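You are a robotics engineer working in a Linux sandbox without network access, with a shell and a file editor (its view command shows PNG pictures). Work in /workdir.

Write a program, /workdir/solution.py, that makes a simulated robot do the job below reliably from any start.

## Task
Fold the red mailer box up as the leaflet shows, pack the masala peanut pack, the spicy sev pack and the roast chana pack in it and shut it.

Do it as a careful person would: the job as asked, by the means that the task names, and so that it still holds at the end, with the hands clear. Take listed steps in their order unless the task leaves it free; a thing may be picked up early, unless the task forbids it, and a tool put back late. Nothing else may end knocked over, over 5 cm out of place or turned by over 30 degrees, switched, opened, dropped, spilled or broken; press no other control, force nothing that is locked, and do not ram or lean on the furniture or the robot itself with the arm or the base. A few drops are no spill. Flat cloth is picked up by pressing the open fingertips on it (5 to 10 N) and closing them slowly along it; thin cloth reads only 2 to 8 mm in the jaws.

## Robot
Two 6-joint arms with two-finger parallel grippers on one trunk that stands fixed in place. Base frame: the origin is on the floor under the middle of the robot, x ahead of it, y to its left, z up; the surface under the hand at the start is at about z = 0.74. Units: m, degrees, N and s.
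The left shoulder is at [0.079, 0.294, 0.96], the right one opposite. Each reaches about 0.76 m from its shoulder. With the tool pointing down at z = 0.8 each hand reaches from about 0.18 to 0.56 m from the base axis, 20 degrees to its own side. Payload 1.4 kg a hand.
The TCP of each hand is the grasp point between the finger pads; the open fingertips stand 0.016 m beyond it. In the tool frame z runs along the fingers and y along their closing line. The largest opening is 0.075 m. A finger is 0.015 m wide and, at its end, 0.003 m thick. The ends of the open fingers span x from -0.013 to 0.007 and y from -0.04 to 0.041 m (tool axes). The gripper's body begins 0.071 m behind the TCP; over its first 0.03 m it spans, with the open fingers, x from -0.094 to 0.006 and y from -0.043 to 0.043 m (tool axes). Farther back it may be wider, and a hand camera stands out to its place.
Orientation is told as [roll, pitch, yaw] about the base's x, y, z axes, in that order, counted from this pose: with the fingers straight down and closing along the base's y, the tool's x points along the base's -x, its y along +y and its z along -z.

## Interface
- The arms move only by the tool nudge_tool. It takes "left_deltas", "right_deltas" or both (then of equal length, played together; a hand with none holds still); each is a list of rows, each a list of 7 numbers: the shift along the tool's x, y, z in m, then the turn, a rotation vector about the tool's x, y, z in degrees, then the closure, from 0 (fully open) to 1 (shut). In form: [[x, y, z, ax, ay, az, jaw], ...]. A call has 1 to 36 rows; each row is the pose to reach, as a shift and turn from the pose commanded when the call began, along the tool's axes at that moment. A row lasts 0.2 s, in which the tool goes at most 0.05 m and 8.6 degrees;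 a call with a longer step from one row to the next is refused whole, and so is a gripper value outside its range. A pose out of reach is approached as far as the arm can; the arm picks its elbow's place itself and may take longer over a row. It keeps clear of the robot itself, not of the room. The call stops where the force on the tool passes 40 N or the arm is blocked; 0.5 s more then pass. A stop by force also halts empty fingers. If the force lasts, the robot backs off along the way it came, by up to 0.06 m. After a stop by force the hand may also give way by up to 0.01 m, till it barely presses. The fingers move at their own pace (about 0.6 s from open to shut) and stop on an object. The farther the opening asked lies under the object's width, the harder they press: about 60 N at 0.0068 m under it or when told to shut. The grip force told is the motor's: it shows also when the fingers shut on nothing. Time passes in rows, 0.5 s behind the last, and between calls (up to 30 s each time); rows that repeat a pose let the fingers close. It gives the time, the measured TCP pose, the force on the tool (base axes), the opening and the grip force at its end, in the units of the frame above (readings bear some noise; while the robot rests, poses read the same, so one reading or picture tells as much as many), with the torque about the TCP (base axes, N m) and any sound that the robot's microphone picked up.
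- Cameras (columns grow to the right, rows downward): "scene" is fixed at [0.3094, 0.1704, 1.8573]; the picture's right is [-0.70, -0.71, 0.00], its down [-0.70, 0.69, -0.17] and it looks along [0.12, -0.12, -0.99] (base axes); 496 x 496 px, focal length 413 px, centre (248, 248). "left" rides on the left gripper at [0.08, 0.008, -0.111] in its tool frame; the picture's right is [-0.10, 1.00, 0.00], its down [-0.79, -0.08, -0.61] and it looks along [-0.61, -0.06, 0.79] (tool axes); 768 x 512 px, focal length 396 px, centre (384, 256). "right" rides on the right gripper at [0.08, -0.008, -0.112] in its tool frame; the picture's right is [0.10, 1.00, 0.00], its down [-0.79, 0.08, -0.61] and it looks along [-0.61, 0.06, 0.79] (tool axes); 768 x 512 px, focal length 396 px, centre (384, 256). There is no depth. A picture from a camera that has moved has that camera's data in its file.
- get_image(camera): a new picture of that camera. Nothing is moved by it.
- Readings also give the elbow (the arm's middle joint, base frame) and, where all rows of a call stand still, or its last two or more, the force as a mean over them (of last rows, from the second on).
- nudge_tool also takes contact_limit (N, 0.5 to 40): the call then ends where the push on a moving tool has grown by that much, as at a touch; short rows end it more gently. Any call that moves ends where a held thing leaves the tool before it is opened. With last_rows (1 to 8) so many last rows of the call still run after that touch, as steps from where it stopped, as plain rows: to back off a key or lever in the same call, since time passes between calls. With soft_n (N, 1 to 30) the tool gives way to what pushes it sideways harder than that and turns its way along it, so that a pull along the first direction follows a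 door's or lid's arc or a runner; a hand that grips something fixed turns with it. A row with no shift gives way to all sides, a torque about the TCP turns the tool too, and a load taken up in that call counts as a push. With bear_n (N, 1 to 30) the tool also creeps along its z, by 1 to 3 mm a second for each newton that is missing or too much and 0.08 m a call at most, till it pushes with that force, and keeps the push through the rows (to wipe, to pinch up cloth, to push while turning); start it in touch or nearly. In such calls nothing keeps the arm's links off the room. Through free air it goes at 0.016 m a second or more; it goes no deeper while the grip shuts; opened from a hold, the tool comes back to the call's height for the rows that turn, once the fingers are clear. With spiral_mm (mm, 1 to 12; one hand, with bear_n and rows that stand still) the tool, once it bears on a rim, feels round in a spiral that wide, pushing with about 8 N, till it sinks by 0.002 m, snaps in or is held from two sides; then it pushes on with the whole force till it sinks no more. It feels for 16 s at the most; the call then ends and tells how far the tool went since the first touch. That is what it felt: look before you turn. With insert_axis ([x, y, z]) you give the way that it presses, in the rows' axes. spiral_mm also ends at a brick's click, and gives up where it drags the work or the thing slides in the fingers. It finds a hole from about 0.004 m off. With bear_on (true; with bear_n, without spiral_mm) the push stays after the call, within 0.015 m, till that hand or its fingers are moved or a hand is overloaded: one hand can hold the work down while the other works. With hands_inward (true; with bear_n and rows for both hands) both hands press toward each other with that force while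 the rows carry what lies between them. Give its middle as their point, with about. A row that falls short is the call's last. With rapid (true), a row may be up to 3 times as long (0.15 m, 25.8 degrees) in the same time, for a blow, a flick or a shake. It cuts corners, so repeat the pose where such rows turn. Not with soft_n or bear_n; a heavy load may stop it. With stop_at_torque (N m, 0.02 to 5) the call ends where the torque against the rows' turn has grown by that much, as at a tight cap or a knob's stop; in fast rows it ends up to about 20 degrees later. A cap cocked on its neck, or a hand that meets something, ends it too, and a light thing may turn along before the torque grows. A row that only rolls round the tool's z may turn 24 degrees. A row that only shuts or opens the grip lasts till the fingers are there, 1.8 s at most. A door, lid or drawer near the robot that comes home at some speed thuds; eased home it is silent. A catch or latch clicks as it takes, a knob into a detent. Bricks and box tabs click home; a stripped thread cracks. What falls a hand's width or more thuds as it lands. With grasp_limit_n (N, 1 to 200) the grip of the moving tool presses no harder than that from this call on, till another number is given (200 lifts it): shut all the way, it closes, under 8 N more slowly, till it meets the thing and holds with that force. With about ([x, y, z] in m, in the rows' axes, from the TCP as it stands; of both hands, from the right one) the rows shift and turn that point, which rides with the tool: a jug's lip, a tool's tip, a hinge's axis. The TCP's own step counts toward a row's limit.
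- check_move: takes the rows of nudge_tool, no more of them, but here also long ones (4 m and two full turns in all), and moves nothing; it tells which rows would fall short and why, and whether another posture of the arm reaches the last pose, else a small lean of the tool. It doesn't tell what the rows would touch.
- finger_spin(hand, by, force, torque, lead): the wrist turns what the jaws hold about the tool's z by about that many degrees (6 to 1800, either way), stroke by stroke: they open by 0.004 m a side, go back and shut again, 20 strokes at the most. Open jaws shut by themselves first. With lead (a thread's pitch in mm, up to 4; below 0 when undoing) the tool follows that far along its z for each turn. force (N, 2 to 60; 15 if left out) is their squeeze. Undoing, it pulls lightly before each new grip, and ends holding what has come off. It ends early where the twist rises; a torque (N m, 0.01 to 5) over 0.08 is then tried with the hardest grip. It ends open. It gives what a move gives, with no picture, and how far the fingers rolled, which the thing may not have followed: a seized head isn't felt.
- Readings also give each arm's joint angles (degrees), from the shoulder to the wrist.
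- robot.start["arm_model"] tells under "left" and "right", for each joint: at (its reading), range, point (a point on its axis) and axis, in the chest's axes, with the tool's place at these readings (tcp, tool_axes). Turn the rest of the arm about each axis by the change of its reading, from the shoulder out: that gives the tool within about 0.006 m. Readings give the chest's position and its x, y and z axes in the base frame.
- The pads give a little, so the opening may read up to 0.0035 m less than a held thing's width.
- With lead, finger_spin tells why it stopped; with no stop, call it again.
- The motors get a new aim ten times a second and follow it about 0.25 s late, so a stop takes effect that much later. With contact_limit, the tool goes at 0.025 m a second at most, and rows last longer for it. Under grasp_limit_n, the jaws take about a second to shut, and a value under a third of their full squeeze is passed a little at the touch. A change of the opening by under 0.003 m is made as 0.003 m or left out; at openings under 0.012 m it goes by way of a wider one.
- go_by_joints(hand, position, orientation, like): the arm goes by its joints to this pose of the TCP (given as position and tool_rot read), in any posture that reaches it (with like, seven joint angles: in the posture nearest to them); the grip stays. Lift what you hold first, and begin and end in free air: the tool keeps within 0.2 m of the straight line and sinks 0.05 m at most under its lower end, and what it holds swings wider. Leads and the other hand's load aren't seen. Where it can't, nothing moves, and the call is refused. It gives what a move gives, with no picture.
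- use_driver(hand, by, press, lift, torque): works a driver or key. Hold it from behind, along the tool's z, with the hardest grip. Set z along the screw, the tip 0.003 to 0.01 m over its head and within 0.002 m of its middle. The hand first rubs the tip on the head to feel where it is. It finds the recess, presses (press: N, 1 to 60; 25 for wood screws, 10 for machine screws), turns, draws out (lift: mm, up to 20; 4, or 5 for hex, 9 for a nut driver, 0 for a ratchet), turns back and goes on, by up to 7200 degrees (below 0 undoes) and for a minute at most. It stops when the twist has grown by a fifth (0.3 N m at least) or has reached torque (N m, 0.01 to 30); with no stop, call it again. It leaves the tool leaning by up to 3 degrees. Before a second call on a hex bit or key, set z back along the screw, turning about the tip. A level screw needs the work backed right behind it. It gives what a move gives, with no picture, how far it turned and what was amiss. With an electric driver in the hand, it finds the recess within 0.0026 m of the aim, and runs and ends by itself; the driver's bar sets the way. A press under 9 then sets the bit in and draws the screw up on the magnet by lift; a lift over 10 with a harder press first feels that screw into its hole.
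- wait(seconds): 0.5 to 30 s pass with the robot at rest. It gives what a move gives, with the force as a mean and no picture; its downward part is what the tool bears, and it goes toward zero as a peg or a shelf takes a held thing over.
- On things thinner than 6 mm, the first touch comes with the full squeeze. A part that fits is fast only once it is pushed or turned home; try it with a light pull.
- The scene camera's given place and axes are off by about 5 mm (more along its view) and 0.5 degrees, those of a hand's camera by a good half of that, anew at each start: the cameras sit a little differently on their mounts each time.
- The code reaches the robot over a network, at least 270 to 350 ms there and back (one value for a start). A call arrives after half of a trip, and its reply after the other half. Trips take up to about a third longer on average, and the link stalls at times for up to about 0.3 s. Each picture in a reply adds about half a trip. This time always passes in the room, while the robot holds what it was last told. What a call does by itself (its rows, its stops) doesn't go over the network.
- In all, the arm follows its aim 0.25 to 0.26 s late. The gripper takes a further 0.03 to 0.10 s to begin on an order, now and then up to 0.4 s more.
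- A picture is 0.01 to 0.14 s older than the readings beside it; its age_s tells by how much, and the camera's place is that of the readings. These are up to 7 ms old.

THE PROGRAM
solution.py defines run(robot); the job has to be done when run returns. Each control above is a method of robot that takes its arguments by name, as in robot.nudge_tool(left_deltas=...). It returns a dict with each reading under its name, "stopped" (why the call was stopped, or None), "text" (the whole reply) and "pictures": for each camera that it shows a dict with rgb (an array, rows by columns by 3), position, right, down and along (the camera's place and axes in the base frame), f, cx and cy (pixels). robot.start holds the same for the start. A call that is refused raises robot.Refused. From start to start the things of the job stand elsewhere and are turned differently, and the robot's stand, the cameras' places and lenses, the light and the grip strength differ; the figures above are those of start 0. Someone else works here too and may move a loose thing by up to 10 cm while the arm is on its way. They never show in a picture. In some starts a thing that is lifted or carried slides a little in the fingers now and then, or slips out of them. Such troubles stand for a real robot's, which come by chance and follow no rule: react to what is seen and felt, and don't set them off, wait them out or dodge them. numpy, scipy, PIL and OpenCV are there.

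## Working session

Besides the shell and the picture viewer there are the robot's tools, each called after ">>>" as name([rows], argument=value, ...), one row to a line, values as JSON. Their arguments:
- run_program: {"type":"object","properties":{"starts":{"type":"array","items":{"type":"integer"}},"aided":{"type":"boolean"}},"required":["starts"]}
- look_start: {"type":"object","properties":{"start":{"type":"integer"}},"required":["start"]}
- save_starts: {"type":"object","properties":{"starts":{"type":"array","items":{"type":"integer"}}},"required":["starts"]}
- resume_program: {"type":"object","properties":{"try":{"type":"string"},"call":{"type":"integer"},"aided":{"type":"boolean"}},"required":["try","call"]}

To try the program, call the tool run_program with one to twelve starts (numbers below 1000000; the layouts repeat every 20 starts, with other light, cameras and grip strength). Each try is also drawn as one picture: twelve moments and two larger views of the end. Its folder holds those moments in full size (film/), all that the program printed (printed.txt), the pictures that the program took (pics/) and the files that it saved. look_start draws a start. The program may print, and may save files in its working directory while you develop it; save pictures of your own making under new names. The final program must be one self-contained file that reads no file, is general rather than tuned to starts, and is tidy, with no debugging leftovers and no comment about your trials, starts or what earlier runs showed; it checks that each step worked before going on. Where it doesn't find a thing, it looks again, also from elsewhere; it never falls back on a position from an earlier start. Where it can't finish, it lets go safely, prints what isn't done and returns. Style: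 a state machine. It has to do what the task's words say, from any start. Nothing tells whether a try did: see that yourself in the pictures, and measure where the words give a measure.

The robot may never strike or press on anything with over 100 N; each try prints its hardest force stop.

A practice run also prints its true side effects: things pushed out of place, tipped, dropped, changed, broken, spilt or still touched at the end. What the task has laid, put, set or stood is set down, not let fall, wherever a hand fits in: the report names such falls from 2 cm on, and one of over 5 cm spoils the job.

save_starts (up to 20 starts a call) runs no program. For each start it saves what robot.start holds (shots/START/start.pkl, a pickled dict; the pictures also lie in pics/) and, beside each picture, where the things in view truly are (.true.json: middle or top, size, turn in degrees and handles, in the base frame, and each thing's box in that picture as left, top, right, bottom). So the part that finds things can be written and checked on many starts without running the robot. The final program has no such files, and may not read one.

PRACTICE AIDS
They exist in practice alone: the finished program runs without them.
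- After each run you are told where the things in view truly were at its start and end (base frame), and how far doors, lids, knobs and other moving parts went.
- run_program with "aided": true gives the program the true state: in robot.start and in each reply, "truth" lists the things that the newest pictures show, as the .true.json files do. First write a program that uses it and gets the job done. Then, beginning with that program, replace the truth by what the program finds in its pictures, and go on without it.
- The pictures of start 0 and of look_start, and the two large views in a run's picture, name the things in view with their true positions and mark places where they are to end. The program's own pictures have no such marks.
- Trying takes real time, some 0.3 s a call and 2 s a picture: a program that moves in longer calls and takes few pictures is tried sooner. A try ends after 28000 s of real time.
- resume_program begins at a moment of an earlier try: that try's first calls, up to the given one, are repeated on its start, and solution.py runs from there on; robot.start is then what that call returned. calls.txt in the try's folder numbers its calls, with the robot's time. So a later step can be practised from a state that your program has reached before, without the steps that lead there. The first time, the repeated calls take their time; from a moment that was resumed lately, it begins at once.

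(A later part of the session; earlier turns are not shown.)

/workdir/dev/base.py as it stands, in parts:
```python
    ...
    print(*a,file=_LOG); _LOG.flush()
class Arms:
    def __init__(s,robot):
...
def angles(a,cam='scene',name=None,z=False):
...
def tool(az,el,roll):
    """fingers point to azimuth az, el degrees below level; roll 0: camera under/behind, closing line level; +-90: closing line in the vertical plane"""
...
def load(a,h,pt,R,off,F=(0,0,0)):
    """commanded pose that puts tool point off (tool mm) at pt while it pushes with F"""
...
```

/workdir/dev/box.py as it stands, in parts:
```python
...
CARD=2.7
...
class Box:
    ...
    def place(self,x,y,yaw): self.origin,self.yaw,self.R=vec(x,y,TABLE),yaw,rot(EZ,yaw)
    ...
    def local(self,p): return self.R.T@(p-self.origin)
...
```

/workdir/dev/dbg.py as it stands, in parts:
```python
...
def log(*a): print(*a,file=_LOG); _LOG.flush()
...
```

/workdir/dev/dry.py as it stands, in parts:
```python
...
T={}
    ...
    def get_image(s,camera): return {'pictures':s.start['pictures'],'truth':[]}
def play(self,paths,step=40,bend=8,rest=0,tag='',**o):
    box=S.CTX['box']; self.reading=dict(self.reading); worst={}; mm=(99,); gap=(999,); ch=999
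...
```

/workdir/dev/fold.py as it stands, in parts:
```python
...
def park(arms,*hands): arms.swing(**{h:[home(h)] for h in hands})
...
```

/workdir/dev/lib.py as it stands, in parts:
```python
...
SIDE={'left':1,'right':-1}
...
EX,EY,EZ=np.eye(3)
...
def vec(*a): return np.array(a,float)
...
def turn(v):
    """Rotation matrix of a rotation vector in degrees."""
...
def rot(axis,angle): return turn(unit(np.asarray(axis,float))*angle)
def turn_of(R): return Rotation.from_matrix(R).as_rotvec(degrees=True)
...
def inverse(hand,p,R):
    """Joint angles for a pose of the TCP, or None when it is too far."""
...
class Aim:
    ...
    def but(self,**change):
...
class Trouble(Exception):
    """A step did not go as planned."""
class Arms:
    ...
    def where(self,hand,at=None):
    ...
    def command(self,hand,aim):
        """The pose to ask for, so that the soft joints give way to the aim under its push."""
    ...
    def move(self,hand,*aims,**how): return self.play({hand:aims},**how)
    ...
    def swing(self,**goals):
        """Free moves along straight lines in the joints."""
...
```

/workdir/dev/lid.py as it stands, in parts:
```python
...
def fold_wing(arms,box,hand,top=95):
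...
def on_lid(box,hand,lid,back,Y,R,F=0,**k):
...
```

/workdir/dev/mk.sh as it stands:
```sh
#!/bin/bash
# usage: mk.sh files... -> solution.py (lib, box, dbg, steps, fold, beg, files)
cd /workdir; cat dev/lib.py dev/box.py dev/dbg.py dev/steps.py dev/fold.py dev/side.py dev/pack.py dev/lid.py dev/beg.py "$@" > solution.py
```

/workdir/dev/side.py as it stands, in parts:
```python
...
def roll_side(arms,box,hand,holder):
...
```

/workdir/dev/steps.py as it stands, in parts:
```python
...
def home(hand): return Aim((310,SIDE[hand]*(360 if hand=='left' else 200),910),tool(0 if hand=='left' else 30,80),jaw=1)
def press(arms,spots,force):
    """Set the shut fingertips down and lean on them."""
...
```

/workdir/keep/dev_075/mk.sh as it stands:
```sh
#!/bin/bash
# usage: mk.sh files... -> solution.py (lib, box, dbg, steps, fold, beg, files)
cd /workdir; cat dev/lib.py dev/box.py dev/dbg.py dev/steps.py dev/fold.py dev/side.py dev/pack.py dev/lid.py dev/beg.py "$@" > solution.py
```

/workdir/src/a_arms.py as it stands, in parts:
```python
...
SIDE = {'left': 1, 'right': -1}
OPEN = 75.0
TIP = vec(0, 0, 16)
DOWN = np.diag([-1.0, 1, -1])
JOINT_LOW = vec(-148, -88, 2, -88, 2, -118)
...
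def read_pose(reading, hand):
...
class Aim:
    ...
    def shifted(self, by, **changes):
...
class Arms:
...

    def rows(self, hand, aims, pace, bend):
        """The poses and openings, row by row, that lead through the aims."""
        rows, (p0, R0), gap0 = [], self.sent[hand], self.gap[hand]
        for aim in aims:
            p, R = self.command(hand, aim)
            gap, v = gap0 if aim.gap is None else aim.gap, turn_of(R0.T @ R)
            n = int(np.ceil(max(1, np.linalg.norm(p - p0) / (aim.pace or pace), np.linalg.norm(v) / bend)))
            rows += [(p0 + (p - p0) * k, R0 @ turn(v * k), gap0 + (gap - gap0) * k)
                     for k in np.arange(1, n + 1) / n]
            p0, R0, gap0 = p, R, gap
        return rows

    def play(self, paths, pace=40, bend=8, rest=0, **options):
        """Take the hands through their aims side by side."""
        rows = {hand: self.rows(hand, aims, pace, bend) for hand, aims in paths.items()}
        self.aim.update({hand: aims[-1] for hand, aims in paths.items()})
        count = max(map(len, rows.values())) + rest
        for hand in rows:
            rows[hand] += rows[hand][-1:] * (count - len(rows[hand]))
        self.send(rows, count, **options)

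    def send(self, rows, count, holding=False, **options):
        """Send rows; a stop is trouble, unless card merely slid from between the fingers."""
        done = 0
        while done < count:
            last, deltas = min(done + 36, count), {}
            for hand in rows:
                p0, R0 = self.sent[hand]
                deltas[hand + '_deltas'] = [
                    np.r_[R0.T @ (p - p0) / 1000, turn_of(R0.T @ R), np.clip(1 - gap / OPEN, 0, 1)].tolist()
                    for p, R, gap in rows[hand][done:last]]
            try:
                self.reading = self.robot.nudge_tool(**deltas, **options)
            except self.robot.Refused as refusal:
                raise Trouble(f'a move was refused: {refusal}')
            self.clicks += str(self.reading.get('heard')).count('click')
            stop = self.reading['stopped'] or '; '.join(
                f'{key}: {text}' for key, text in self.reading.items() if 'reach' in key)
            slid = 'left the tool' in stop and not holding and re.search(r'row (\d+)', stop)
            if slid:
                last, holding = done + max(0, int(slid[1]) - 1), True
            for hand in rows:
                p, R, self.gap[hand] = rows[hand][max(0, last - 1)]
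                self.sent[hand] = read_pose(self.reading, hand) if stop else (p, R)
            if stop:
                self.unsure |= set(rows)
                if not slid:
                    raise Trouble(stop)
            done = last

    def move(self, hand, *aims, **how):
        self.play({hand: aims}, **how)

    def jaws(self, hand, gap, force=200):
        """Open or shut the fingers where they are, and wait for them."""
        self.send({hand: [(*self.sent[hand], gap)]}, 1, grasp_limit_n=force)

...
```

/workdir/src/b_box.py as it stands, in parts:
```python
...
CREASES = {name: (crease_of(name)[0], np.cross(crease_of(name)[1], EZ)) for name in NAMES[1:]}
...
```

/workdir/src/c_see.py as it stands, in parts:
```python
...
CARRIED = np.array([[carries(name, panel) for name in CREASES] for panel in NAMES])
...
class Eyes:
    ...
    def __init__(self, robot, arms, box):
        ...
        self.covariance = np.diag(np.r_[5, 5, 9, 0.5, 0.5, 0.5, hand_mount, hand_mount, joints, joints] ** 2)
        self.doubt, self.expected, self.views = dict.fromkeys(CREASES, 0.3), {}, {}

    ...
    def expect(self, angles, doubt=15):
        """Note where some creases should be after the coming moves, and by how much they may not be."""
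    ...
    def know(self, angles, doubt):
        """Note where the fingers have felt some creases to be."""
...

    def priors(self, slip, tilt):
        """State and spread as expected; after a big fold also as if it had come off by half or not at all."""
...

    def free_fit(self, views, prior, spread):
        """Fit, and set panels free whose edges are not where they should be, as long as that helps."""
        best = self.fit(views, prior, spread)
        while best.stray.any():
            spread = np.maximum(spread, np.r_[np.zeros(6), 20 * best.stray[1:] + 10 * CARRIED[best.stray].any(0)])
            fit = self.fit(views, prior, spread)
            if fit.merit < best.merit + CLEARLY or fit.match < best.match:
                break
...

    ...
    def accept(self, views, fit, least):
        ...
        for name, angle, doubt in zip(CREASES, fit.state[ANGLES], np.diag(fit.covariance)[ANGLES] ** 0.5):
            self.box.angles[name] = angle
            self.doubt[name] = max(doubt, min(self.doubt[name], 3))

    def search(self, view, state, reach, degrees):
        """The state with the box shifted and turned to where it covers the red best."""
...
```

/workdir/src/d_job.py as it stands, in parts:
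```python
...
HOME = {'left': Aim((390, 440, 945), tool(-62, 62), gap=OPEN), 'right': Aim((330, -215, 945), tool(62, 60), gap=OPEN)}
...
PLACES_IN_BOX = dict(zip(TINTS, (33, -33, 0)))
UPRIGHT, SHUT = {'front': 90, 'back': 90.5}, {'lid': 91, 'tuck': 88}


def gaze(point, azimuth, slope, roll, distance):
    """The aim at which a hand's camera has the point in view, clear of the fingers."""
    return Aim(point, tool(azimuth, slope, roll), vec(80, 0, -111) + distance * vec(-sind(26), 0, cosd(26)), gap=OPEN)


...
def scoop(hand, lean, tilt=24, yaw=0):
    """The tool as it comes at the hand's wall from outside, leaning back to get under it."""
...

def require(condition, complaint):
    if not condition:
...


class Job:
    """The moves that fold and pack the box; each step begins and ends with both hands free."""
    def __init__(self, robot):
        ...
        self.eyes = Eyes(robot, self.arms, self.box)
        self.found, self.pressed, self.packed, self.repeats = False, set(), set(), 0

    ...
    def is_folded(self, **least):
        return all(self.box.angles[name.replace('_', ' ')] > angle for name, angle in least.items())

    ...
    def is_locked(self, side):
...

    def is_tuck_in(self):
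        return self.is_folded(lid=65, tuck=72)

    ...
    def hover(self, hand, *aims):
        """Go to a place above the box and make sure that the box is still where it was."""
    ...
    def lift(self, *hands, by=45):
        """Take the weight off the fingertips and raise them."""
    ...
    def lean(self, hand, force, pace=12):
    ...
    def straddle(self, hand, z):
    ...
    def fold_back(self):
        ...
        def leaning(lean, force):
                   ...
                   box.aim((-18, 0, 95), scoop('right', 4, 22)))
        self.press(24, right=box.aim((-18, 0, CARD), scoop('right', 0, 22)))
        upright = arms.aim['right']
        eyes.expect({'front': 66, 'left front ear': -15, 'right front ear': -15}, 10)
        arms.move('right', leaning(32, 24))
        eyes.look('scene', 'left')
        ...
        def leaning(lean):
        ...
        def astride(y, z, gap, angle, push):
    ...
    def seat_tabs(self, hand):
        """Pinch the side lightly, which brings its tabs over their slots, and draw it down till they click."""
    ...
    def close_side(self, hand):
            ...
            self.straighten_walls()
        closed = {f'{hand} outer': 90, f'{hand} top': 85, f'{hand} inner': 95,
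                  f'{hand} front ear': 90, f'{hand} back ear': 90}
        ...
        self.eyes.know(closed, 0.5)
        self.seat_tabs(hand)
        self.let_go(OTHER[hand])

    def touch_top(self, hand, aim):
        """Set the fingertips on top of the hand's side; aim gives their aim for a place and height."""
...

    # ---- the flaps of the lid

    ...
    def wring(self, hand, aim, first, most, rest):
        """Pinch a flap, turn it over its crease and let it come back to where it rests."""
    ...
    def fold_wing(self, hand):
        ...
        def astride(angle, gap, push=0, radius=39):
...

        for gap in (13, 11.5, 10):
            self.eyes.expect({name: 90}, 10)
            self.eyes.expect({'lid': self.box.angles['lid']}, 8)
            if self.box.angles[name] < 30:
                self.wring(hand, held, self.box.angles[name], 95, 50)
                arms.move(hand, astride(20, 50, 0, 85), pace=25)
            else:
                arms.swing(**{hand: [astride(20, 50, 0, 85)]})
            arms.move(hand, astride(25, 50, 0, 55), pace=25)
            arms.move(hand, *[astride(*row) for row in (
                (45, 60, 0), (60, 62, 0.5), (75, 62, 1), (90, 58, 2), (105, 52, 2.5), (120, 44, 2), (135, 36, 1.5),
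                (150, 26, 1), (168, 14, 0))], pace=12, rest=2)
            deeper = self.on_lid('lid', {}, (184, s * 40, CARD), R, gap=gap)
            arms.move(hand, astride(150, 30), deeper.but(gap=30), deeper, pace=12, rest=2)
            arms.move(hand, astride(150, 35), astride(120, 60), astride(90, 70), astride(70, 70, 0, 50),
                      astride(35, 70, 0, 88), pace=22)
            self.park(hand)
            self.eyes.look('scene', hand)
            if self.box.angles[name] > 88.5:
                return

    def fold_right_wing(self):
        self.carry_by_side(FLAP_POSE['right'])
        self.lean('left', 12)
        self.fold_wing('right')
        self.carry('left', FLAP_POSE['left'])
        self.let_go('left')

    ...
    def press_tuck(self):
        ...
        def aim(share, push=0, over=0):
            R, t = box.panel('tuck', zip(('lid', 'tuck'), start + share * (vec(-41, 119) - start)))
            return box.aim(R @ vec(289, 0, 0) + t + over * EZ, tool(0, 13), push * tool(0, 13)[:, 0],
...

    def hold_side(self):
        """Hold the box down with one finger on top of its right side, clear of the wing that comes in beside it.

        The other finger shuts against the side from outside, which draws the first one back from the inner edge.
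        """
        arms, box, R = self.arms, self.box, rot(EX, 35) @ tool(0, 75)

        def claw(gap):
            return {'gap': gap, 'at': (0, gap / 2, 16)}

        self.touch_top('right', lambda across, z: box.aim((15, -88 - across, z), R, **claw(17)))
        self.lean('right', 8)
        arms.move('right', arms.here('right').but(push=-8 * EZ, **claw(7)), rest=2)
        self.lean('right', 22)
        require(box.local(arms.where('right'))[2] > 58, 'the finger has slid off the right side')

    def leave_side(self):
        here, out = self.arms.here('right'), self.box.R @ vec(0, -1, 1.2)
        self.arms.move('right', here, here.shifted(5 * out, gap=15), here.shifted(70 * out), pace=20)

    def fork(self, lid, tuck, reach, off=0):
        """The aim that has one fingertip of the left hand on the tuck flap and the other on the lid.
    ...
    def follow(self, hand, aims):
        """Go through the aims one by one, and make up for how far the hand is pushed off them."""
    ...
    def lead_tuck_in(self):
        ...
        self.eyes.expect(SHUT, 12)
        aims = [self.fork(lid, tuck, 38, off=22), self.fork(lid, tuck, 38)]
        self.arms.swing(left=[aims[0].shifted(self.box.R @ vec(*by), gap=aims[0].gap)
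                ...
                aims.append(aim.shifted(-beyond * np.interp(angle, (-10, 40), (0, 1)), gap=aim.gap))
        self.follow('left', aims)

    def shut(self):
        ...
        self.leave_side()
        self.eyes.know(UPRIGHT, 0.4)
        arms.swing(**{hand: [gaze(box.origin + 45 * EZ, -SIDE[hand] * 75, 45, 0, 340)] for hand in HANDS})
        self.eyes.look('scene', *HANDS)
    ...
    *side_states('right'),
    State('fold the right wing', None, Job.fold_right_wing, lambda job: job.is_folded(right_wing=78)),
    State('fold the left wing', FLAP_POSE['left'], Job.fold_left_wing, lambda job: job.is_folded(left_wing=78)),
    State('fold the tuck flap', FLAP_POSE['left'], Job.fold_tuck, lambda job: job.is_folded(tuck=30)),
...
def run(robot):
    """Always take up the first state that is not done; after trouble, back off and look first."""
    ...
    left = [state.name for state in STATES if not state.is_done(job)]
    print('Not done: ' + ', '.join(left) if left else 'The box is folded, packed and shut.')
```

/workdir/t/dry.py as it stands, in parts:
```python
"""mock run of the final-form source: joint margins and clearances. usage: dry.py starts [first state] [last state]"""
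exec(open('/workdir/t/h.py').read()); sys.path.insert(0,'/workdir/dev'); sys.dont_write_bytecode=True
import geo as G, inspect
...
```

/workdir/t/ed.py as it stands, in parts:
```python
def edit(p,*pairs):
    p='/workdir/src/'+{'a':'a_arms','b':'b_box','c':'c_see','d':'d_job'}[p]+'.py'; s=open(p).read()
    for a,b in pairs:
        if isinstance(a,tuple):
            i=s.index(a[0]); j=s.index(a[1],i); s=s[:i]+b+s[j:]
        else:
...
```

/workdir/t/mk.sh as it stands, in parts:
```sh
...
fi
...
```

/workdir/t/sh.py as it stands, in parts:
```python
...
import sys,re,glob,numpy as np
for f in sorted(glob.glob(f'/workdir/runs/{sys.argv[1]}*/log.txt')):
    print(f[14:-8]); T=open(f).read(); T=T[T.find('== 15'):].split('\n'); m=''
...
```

```bash
cd /workdir
python - <<'EOF'
import pickle,glob,numpy as np
np.set_printoptions(precision=0,suppress=True,linewidth=200)
for d in sorted(glob.glob('runs/103*')):
    L=pickle.load(open(d+'/data.pkl','rb'))['lags']
    out=[]
    for l in L:
        t=l['tag']
        if l['hand']=='right' and ('fold_back:393' in t or 'fold_back:404' in t or 'fold_back:405' in t or t.startswith('press:120/fold_back')) :
            out.append(f"{t[-3:]} F{np.linalg.norm(l['F']):.0f} q3 {l['q'][2]:.0f}/{l['path'][:,2].min():.0f}")
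    print(d[-2:],' | '.join(out[1:]))
EOF
python t/sh.py 103_start21 | sed -n 5,8p | cut -c1-130; grep -E "^j .*pick|pick:.* r at" runs/103_start37/log.txt | sed -n 9,16p | cut -c1-120
```

```text
21 390 F22 q3 66/68 | 393 F24 q3 105/71 | 404 F12 q3 111/108 | 405 F7 q3 66/68
22 390 F24 q3 61/62 | 393 F27 q3 103/66 | 404 F17 q3 110/107 | 405 F10 q3 61/63
23 390 F24 q3 64/65 | 393 F25 q3 104/68 | 404 F15 q3 112/108 | 405 F8 q3 64/65
24 390 F23 q3 64/65 | 393 F25 q3 105/68 | 404 F14 q3 112/109 | 405 F8 q3 64/66
25 390 F24 q3 60/60 | 393 F27 q3 102/64 | 390 F13 q3 68/67 | 390 F23 q3 69/70 | 393 F25 q3 109/73 | 404 F16 q3 116/112 | 405 F1 q3 68/71
26 390 F24 q3 60/61 | 393 F22 q3 103/64 | 404 F15 q3 111/107 | 405 F13 q3 59/61
37 390 F25 q3 65/66 | 393 F25 q3 104/69 | 404 F15 q3 111/108 | 405 F10 q3 64/66
39 390 F24 q3 64/65 | 393 F26 q3 103/69 | 404 F14 q3 110/107 | 405 F12 q3 64/65
L #485 confirm:104/hover:109 sl 0.91 [417  70  26] d[ 6.  -4.9 -1.3] Rt85(94) Ri95(86)
#490 follow l at[122 -25 203] e[0 0 3] w52 [411.  75.  27.   0.] L -38 T 63 w 95 92 d46 off19
#492 follow l at[105 -25 190] e[2 0 2] w52 [411.  75.  27.   0.] L -35 T 64 w 95 92 d36 off4
#494 follow l at[ 63 -26 193] e[-1 -1  1] w52 [411.  75.  27.   0.] L -16 T 71 w 95 92 d31 off3
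j #409 pick:685/pack:738 r (0, 16) w40.9
m #410 pick:687/pack:738 r at[ -70 -242  101] e[-3  0 -5] w41
s #433 find_pack:668/pick:676 r at[  -3 -287   22] e[0 1 0] w75
s #435 pick:678/pack:738 r at[  -6 -296   96] e[ 1 -3  3] w64
m #437 pick:684/pack:738 r at[  -6 -295   12] e[ 1 -1  3] w64
j #438 pick:685/pack:738 r (0, 16) w0.0
s #460 find_pack:668/pick:676 r at[ -63 -246   23] e[1 4 1] w75
s #462 pick:678/pack:738 r at[ -66 -253   96] e[3 0 3] w64
```

```bash
cd /workdir; for s in 25 24; do grep -E "^(m|j|s) .*(hold_front|roll_side|straighten)" runs/103_start$s/log.txt | head -19 | sed -E 's/^. #([0-9]+) ([a-z_]+):([0-9]+)[^ ]* /\2\3 /; s/ +/ /g' | tr '\n' '|'; echo; echo; done
```

```text
hover108 r at[-75 -55 121] e[-2 0 0] w52|hold_front418 r at[-59 -53 35] e[2 2 2] w52|pinch130 r (0, 30) w2.5|lean127 r at[-60 -58 29] e[ 0 -6 -4] w2|straighten_walls458 l at[ 88 151 46] e[-2 1 1] w0|straighten_walls459 l at[64 84 37] e[4 8 1] w0|straighten_walls460 l at[ 39 187 68] e[-1 -3 -2] w0|straighten_walls461 r at[-58 -57 29] e[-2 -6 -5] w2|roll_side481 l at[ 21 276 70] e[1 1 0] w0|roll_side482 r at[-57 -64 34] e[ 1 1 -3] w2|roll_side483 l at[ -1 204 30] e[-1 -1 -2] w0|roll_side484 r at[-53 -55 29] e[6 2 0] w2|roll_side485 l at[ -5 82 117] e[-5 -4 -1] w75|roll_side487 l at[-9 46 79] e[-9 2 -6] w75|roll_side488 l at[-1 51 45] e[-9 7 -7] w72|roll_side489 l at[ 3 77 8] e[-5 11 -3] w30|roll_side492 l at[ 5 87 9] e[-3 2 -1] w2|roll_side493 l at[ 5 91 9] e[-3 2 -3] w2|roll_side495 l (16.1,) w16.1|

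hover108 r at[-75 -55 120] e[-2 0 0] w52|hold_front418 r at[-62 -53 37] e[-1 2 4] w52|pinch130 r (0, 30) w2.5|lean127 r at[-66 -55 29] e[-5 -1 -5] w2|straighten_walls458 l at[ 89 151 47] e[-1 1 2] w0|straighten_walls459 l at[65 84 38] e[5 8 2] w0|straighten_walls460 l at[ 42 188 67] e[ 2 -2 -3] w0|straighten_walls461 r at[-63 -55 29] e[-4 -4 -6] w2|roll_side481 l at[ 18 274 69] e[-2 -1 -1] w0|roll_side482 r at[-59 -62 45] e[5 1 8] w2|roll_side483 l at[ 0 205 30] e[ 0 0 -2] w0|roll_side484 r at[-66 -55 29] e[-3 0 0] w2|roll_side485 l at[ 1 83 118] e[ 1 -4 0] w75|roll_side487 l at[ 0 44 86] e[0 0 1] w75|roll_side488 l at[ 1 48 50] e[-7 4 -2] w72|roll_side489 l at[10 64 13] e[ 2 -2 2] w31|roll_side492 l at[11 82 13] e[ 3 -3 3] w8|roll_side493 l at[11 87 13] e[ 3 -2 1] w8|roll_side495 l (22.5,) w22.6|
```

```bash
cd /workdir; cat > /tmp/e1.py <<'EOF'
import sys; sys.path.insert(0,'/workdir/t')
from ed import edit
edit('a',(("    def play(self, paths","    def move(self, hand"),'''    def play(self, paths, pace=40, bend=8, rest=0, **options):
        """Take the hands through their aims side by side."""
        rows = {hand: self.rows(hand, aims, pace, bend) for hand, aims in paths.items()}
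        self.aim.update({hand: aims[-1] for hand, aims in paths.items()})
        count = max(map(len, rows.values())) + rest
        self.send({hand: path + path[-1:] * (count - len(path)) for hand, path in rows.items()}, **options)

    def nudge(self, rows, **options):
        """Make one call of the rows, and return why it was stopped, if it was."""
        deltas = {}
        for hand, path in rows.items():
            p0, R0 = self.sent[hand]
            deltas[hand + '_deltas'] = [
                np.r_[R0.T @ (p - p0) / 1000, turn_of(R0.T @ R), np.clip(1 - gap / OPEN, 0, 1)].tolist()
                for p, R, gap in path]
        try:
            self.reading = self.robot.nudge_tool(**deltas, **options)
        except self.robot.Refused as refusal:
            raise Trouble(f'a move was refused: {refusal}')
        self.clicks += str(self.reading.get('heard')).count('click')
        return self.reading['stopped'] or '; '.join(
            f'{key}: {text}' for key, text in self.reading.items() if 'reach' in key)

    def send(self, rows, holding=False, **options):
        """Send rows; a stop is trouble, unless card merely slid from between the fingers."""
        while count := min(MOST_ROWS, *map(len, rows.values())):
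            stop = self.nudge({hand: path[:count] for hand, path in rows.items()}, **options)
            slid = 'left the tool' in stop and not holding and re.search(r'row (\\d+)', stop)
            if slid:
                count, holding = max(1, int(slid[1])), True
            for hand, path in rows.items():
                last, rows[hand] = path[count - 1], path[count:]
                self.sent[hand], self.gap[hand] = read_pose(self.reading, hand) if stop else last[:2], last[2]
                if slid:
                    rows[hand] = between((*self.sent[hand], last[2]), last, 4) + rows[hand]
            if stop:
                self.unsure |= set(rows)
                if not slid:
                    raise Trouble(stop)

'''),
(("    def rows(self, hand","    def play("),'''    def rows(self, hand, aims, pace, bend):
        """The poses and openings, row by row, that lead through the aims."""
        rows = [(*self.sent[hand], self.gap[hand])]
        for aim in aims:
            (p0, R0, gap), (p, R) = rows[-1], self.command(hand, aim)
            count = max(1, np.linalg.norm(p - p0) / (aim.pace or pace), np.linalg.norm(turn_of(R0.T @ R)) / bend)
            rows += between(rows[-1], (p, R, gap if aim.gap is None else aim.gap), int(np.ceil(count)))
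        return rows[1:]

'''),
("class Arms:",'''def between(first, last, count):
    """Rows in even steps from one place, turn and opening to another."""
    (p0, R0, gap0), (p, R, gap) = first, last
    return [(p0 + (p - p0) * k, R0 @ turn(turn_of(R0.T @ R) * k), gap0 + (gap - gap0) * k)
            for k in np.arange(1, count + 1) / count]


class Arms:'''),
("self.send({hand: [(*self.sent[hand], gap)]}, 1, grasp_limit_n=force)","self.send({hand: [(*self.sent[hand], gap)]}, grasp_limit_n=force)"),
("OPEN = 75.0\n","OPEN = 75.0\nMOST_ROWS = 36\n"))
edit('c',
("        self.doubt, self.expected, self.views = dict.fromkeys(CREASES, 0.3), {}, {}","        self.doubt, self.expected, self.fixed, self.views = dict.fromkeys(CREASES, 0.3), {}, {}, {}"),
("    def priors(self, slip",'''    def fix(self, angles):
        """Note creases that are locked for good."""
        self.fixed.update(angles)
        self.know(angles, 0.5)

    def priors(self, slip'''),
('''        best = self.fit(views, prior, spread)
        while best.stray.any():
            spread = np.maximum(spread, np.r_[np.zeros(6), 20 * best.stray[1:] + 10 * CARRIED[best.stray].any(0)])
            fit = self.fit(views, prior, spread)
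''','''        best, loose = self.fit(views, prior, spread), [name not in self.fixed for name in CREASES]
        while (freedom := (20 * best.stray[1:] + 10 * CARRIED[best.stray].any(0)) * loose).any():
            spread = np.maximum(spread, np.r_[np.zeros(6), freedom])
            fit = self.fit(views, prior, spread)
'''),
("            self.box.angles[name] = angle\n","            self.box.angles[name] = self.fixed.get(name, angle)\n"))
edit('d',
("def require(condition",'''def closed_side(side):
    return {f'{side} {part}': angle
            for part, angle in (('outer', 90), ('top', 86), ('inner', 94), ('front ear', 90), ('back ear', 90))}


def require(condition'''),
("        self.found, self.pressed, self.packed, self.repeats = False, set(), set(), 0",
 "        self.found, self.pressed, self.packed, self.squeezes, self.repeats = False, set(), set(), Counter(), 0"),
("    def is_tuck_in(self):",'''    def is_square(self, side):
        """Whether a wing will pass inside its side; one that has been squeezed again and again may do with less."""
        least = 78 if self.is_folded(tuck=30) else 91 - 2.5 * self.squeezes[side]
        return self.box.angles[f'{side} wing'] > least

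    def is_tuck_in(self):'''),
("        self.press(24, right=box.aim((-18, 0, CARD), scoop('right', 0, 22)))","        self.press(22, right=box.aim((-18, 0, CARD), scoop('right', 0, 22)))"),
("leaning(32, 24))","leaning(32, 22))"),
(("        closed = {f'{hand} outer': 90","        self.seat_tabs(hand)\n        self.let_go"),'''        self.eyes.expect(closed_side(hand))
        self.eyes.expect({'front': 88, 'back': 88}, 1.5)
        self.roll_side(hand)
        self.eyes.know(closed_side(hand), 0.5)
'''),
(("    def touch_top(","    # ---- the flaps"),'''    def touch_top(self, hand, aim, places):
        """Feel for the top of the hand's side, and stay on the first place that bears the fingertips."""
        for y in places:
            self.arms.move(hand, aim(y, 80), aim(y, 56).but(push=-EZ, pace=5), pace=20, rest=1)
            if self.box.local(self.arms.where(hand))[2] > 62:
                return y
            self.arms.move(hand, aim(y, 80), pace=20)
        raise Trouble(f'the top of the {hand} side is not to be felt')

    def over_side(self, hand, aim):
        self.hover(hand, aim(100, 150).shifted(self.box.R @ vec(-30, 0, 0)), aim(90, 105))

    def press_side(self, hand):
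        """Press on top of the side, so that its tabs go all the way home."""
        def aim(y, z):
            return self.box.aim((8, SIDE[hand] * y, z), tool(0, 72), gap=5)

        if not self.is_locked(hand):
            self.straddle(hand, 30)
            self.seat_tabs(hand)
        self.over_side(hand, aim)
        self.touch_top(hand, aim, (87, 82, 92, 77))
        for force in (10, 20, 28):
            self.lean(hand, force)
        self.lift(hand)
        if self.is_locked(hand):
            self.pressed.add(hand)
            self.eyes.fix(closed_side(hand) | (UPRIGHT if hand == 'right' else {}))

'''),
(("        for gap in (13, 11.5, 10):","    def fold_right_wing"),'''        self.eyes.expect({name: 90}, 10)
        self.eyes.expect({'lid': self.box.angles['lid']}, 8)
        if self.box.angles[name] < 30:
            self.wring(hand, held, self.box.angles[name], 95, 50)
            arms.move(hand, astride(20, 50, 0, 85), pace=25)
        else:
            arms.swing(**{hand: [astride(20, 50, 0, 85)]})
        arms.move(hand, astride(25, 50, 0, 55), pace=25)
        arms.move(hand, *[astride(*row) for row in (
            (45, 60, 0), (60, 62, 0.5), (75, 62, 1), (90, 58, 2), (105, 52, 2.5), (120, 44, 2), (135, 36, 1.5),
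            (150, 26, 1), (168, 14, 0))], pace=12, rest=2)
        deeper = self.on_lid('lid', {}, (184, s * 40, CARD), R, gap=12.7 - 2 * self.squeezes[hand])
        arms.move(hand, astride(150, 30), deeper.but(gap=30), deeper, pace=12, rest=2)
        self.squeezes[hand] += 1
        arms.move(hand, astride(150, 35), astride(120, 60), astride(90, 70), astride(70, 70, 0, 50),
                  astride(35, 70, 0, 88), pace=22)

'''),
("        self.fold_wing('right')\n","        self.fold_wing('right')\n        self.park('right')\n"),
("vec(-41, 119)","vec(-41, 123)"),
(("    def hold_side(self):","    def fork(self"),'''    def hold_side(self):
        """Hold the box down with one fingertip on its right side, out of the way of the lid and its wing."""
        def aim(y, z):
            return self.box.aim((15, -y, z), rot(EX, 35) @ tool(0, 75), at=(0, 8, 16), gap=16)

        self.over_side('right', aim)
        edge = self.touch_top('right', aim, (97, 94, 91, 88, 85))
        self.arms.move('right', aim(edge, 80), pace=20)
        self.touch_top('right', aim, [edge - 4])
        self.lean('right', 10)
        self.lean('right', 22)
        require(self.box.local(self.arms.where('right'))[2] > 54, 'the finger has slid off the right side')

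    def leave_side(self):
        here, out = self.arms.here('right'), self.box.R @ vec(0, -1, 1.2)
        self.arms.move('right', here, here.shifted(10 * out), here.shifted(70 * out), pace=20)

'''),
(("        aims = [self.fork(lid, tuck, 38, off=22)","        self.follow('left', aims)"),'''        aims = [self.fork(lid, tuck, 46, off=22), self.fork(lid, tuck, 46, off=3)]
        self.arms.swing(left=[aims[0].shifted(self.box.R @ vec(*by), gap=aims[0].gap)
                              for by in ((-110, 150, 60), (0, 110, 55), (0, 0, 35))])
        for angle, bend, reach, off in CLOSING:
            if angle > min(lid, 15):
                aim = self.fork(angle, max(bend, tuck), reach, off)
                aims.append(aim.shifted(-beyond * np.interp(angle, (-10, 40), (0, 1)), gap=aim.gap))
'''),
("        self.eyes.know(UPRIGHT, 0.4)\n",""),
("UPRIGHT, SHUT = {'front': 90, 'back': 90.5}, {'lid': 91, 'tuck': 88}\n",'''UPRIGHT, SHUT = {'front': 90, 'back': 90.5}, {'lid': 91, 'tuck': 88}

# The way of the lid down: its angle, that of the tuck flap, and how far along and off the flap the finger is.
# The flap is bent only once the lid's crease resists enough for the lid not to run ahead.
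CLOSING = ((-20, 0, 46, 3), (-5, 0, 46, 3), (8, 0, 46, 2), (17, 77, 45, 0), (25, 88, 43, 0), (32, 99, 40, 0),
           (39, 108, 38, 0), (46, 113, 37, 0), (53, 114, 37, 0), (59, 114, 36, 0), (67, 111, 33, 0))
'''),
("lambda job: job.is_folded(right_wing=78))","lambda job: job.is_square('right'))"),
("lambda job: job.is_folded(left_wing=78))","lambda job: job.is_square('left'))"),
("self.box.angles[name.replace('_', ' ')] > angle","self.box.angles[name] > angle"),
)
EOF
python /tmp/e1.py; t/mk.sh "dict(last=15,tries=1,resume=('103_start26',15),peek={'follow':'scene','shut':'scene'})"; ALL=1 SET="POSE0=(418,70,24); LID0=-36; MORE={'tuck':67,'left wing':90}; $(cat t/set9.txt)" python t/dry.py 0 15 15 | grep -v tuck: | tail; python - <<'EOF'
import os,sys
sys.argv=['x']
exec(open('/workdir/t/h.py').read())
r=still(0)[0]; J=Job(r); J.box.place(415,70,25); J.box.angles.update(back=90.5,front=90,lid=-36,tuck=67)
for a,b,d,o in ((-36,0,46,22),(-36,0,46,3))+CLOSING:
    A=J.fork(a,max(b,67),d,o); print(a,J.box.local(A.point).round(),round(A.gap),inverse('left',A.tcp,A.R).round(),(J.box.R.T@A.push).round(1))
EOF
grep -n "== 15" runs/103_start2[146]/log.txt | cut -c1-70; grep -c . runs/103_start26/calls.txt
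```

```text
Trouble while trying to shut the lid: the box is not to be made out
smoke ok
0 hover:123/over_side:553/hold_side:765/shut:839 r.f19-wingR:12
0 shut:849 l.f38-wingL:0
calls, rows, pictures [31, 183, 10]
-36 [115. -25. 207.] 58 [ 12.  34.  74.  37.  52. -41.] [0. 0. 0.]
-36 [ 99. -25. 197.] 58 [ 13.  31.  82.  32.  53. -39.] [0. 0. 0.]
-20 [ 61. -25. 204.] 58 [ 12.  35.  76.  43.  43. -33.] [0. 0. 0.]
-5 [ 26. -25. 200.] 58 [ 12.  39.  75.  49.  33. -26.] [-1.5  0.   0.1]
8 [ -4. -25. 189.] 58 [ 15.  34.  84.  43.  36. -25.] [-1.4 -0.  -0.2]
17 [-22. -25. 168.] 56 [ 21.  25.  97.  30.  49. -26.] [-0.5 -0.  -1.3]
25 [-31. -25. 149.] 52 [ 27.  19. 107.  21.  62. -28.] [ 0.4 -0.  -2. ]
32 [-34. -25. 133.] 46 [ 32.  15. 114.  13.  73. -29.] [ 1.3  0.  -2.6]
39 [-35. -25. 119.] 42 [ 37.  14. 120.   6.  84. -31.] [ 2.1 -0.  -2.9]
46 [-37. -25. 107.] 39 [ 42.  15. 124.  -0.  93. -32.] [ 2.7  0.  -2.9]
53 [-41. -25.  96.] 39 [ 46.  16. 128.  -8. 102. -34.] [ 3.1  0.  -2.6]
59 [-44. -25.  86.] 38 [ 49.  18. 131. -14. 107. -35.] [ 3.4 -0.  -2.3]
67 [-47. -25.  75.] 37 [ 51.  20. 133. -20. 111. -36.] [ 3.9 -0.  -1.9]
runs/103_start21/log.txt:448:== 15 shut the lid #474 t902 real1236
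runs/103_start24/log.txt:399:== 15 shut the lid #432 t834 real1080
runs/103_start24/log.txt:417:== 15 shut the lid #450 t860 real1121
runs/103_start24/log.txt:447:== 15 shut the lid #483 t912 real1178
runs/103_start24/log.txt:464:== 15 shut the lid #501 t938 real1207
runs/103_start26/log.txt:446:== 15 shut the lid #476 t919 real1232
runs/103_start26/log.txt:505:== 15 shut the lid #538 t1008 real1374
runs/103_start26/log.txt:525:== 15 shut the lid #559 t1045 real1409
runs/103_start26/log.txt:542:== 15 shut the lid #577 t1074 real1439
595
```

```bash
cd /workdir; cat > t/sum.py <<'EOF'
"""sum.py N [M]: very short summary of the logs of runs N..M"""
import sys,glob,re,numpy as np
lo=int(sys.argv[1]); hi=int(sys.argv[2]) if len(sys.argv)>2 else 999
for d in sorted(glob.glob('/workdir/runs/*')):
    n=int(d.split('/')[-1][:3])
    if not lo<=n<=hi: continue
    try: lines=open(d+'/log.txt').read().split('\n')
    except OSError: continue
    D=[[float(x) for x in m.split()] for m in re.findall(r' d\[([^\]]*)\]',' '.join(lines))]
    C=np.median(D,0) if D else np.zeros(3); seq=[]; out=[]; told=set(); low=[]
    for l in lines:
        l=re.sub(r' +',' ',l).replace('[ ','[').replace("'",'')
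        if l.startswith('=='): seq.append(l.split()[1].replace('99','B')); continue
        if l.startswith('L'):
            m=re.search(r' [slr]+((?: \d\.\d\d)+)',l); ms=[float(x) for x in m[1].split()] if m else [0]; no=l.split()[1]
            dd=re.search(r'd\[([^\]]*)\]',l); e=[abs(float(x)-c) for x,c in zip(dd[1].split(),C)] if dd else [0,0,0]
            if max(ms)<0.68: low.append(f'{no}:{max(ms)}')
            if (max(e[:2])>6.5 or e[2]>3) and 'survey' not in l: out.append(f'{no}pose{np.round(e)}')
            for x in re.findall(r'(\w+?)(-?\d+)\((-?\d+)\)',l):
                if abs(int(x[1])-int(x[2]))>(17 if x[0] in('Lt','Li','Rt','Ri') else 14 if x[0][-1]=='e' else 7) and x[0] not in told: told.add(x[0]); out.append(f'{no}{x[0]}{x[1]}({x[2]})')
        elif l.startswith(' PRINT') and 'folded, packed' not in l: out.append('\n   '+l[7:].replace('Trouble while trying to ','')[:120])
        elif l[:2] in('m ','s '):
            e=[abs(int(x)) for x in re.search(r' e\[([^\]]*)\]',l)[1].split()]
            if max(e)>(30 if l[0]=='m' else 14): out.append(l.split()[1]+l.split()[2].split('/')[0]+f'e{max(e)}')
        elif l.startswith('Traceback') or 'Error' in l: out.append('\n'+l)
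    s=' '.join(seq); s='plain' if s==' '.join(map(str,range(16))) else s
    print(d.split('/')[-1],'OK' if any('folded, packed' in l for l in lines) else 'FAIL',s,*out,*(['low']+low if low else []))
EOF
cat > t/sh2.py <<'EOF'
"""one line per shut: holder touches and L,T,d of the fork"""
import sys,re,glob,subprocess
for f in sorted(glob.glob(f'/workdir/runs/{sys.argv[1]}*/log.txt')):
    n=f[14:-8]; T=open(f).read(); T=T[T.find('== 15'):]
    H=[f'{y}/{z}' for y,z in re.findall(r'^m #\d+ (?:touch_top|lean):\d+/hold_side\S* r at\[ *-?\d+ +(-?\d+) +(\d+)\]',T,re.M) if int(z)<74]
    S=subprocess.run(['python','/workdir/t/sh.py',n],capture_output=True,text=True).stdout
    R=re.findall(r'follow.* L (\S+) T (\S+) w (\S+) (\S+) d(\S+)',S)
    print(n,'hold',*H,'| wings',*(R[0][2:4] if R else []),'|',*[f'{a},{b},{e}' for a,b,c,d,e in R[1:]])
EOF
python t/sum.py 103 | cut -c1-250 | head -12; t/mk.sh "dict(peek={'follow':'scene','shut':'scene'})"; cp -r src keep/src_104
```

```text
103_start21 OK plain
103_start22 OK plain
103_start23 OK plain #49Lfe44(0) #59Lo29(0) #73Li95(0) #505tuck78(88)
103_start24 FAIL 0 1 2 3 4 5 6 7 8 9 10 11 12 13 14 15 B 15 B 15 B 15 B 
   shut the lid: the finger has slid off the right side #458Lw94(80) 
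   shut the lid: the finger has slid off the right side 
   shut the lid: the finger has slid off the right side 
   shut the lid: the finger has slid off the right side 
   Not done: shut the lid
103_start25 FAIL 0 1 2 3 B 2 3 B 4 B 4 5 6 7 8 9 10 11 12 13 14 15 B 15 B 15 15 
   fold the back wall: stopped in row 4 (right hand): the force on the tool passed its limit at 40 N (the readings are from 
   fold the back wall: stopped in row 6 (right hand): the arm was blocked (forearm on something outside); the commanded pos 
smoke ok
```

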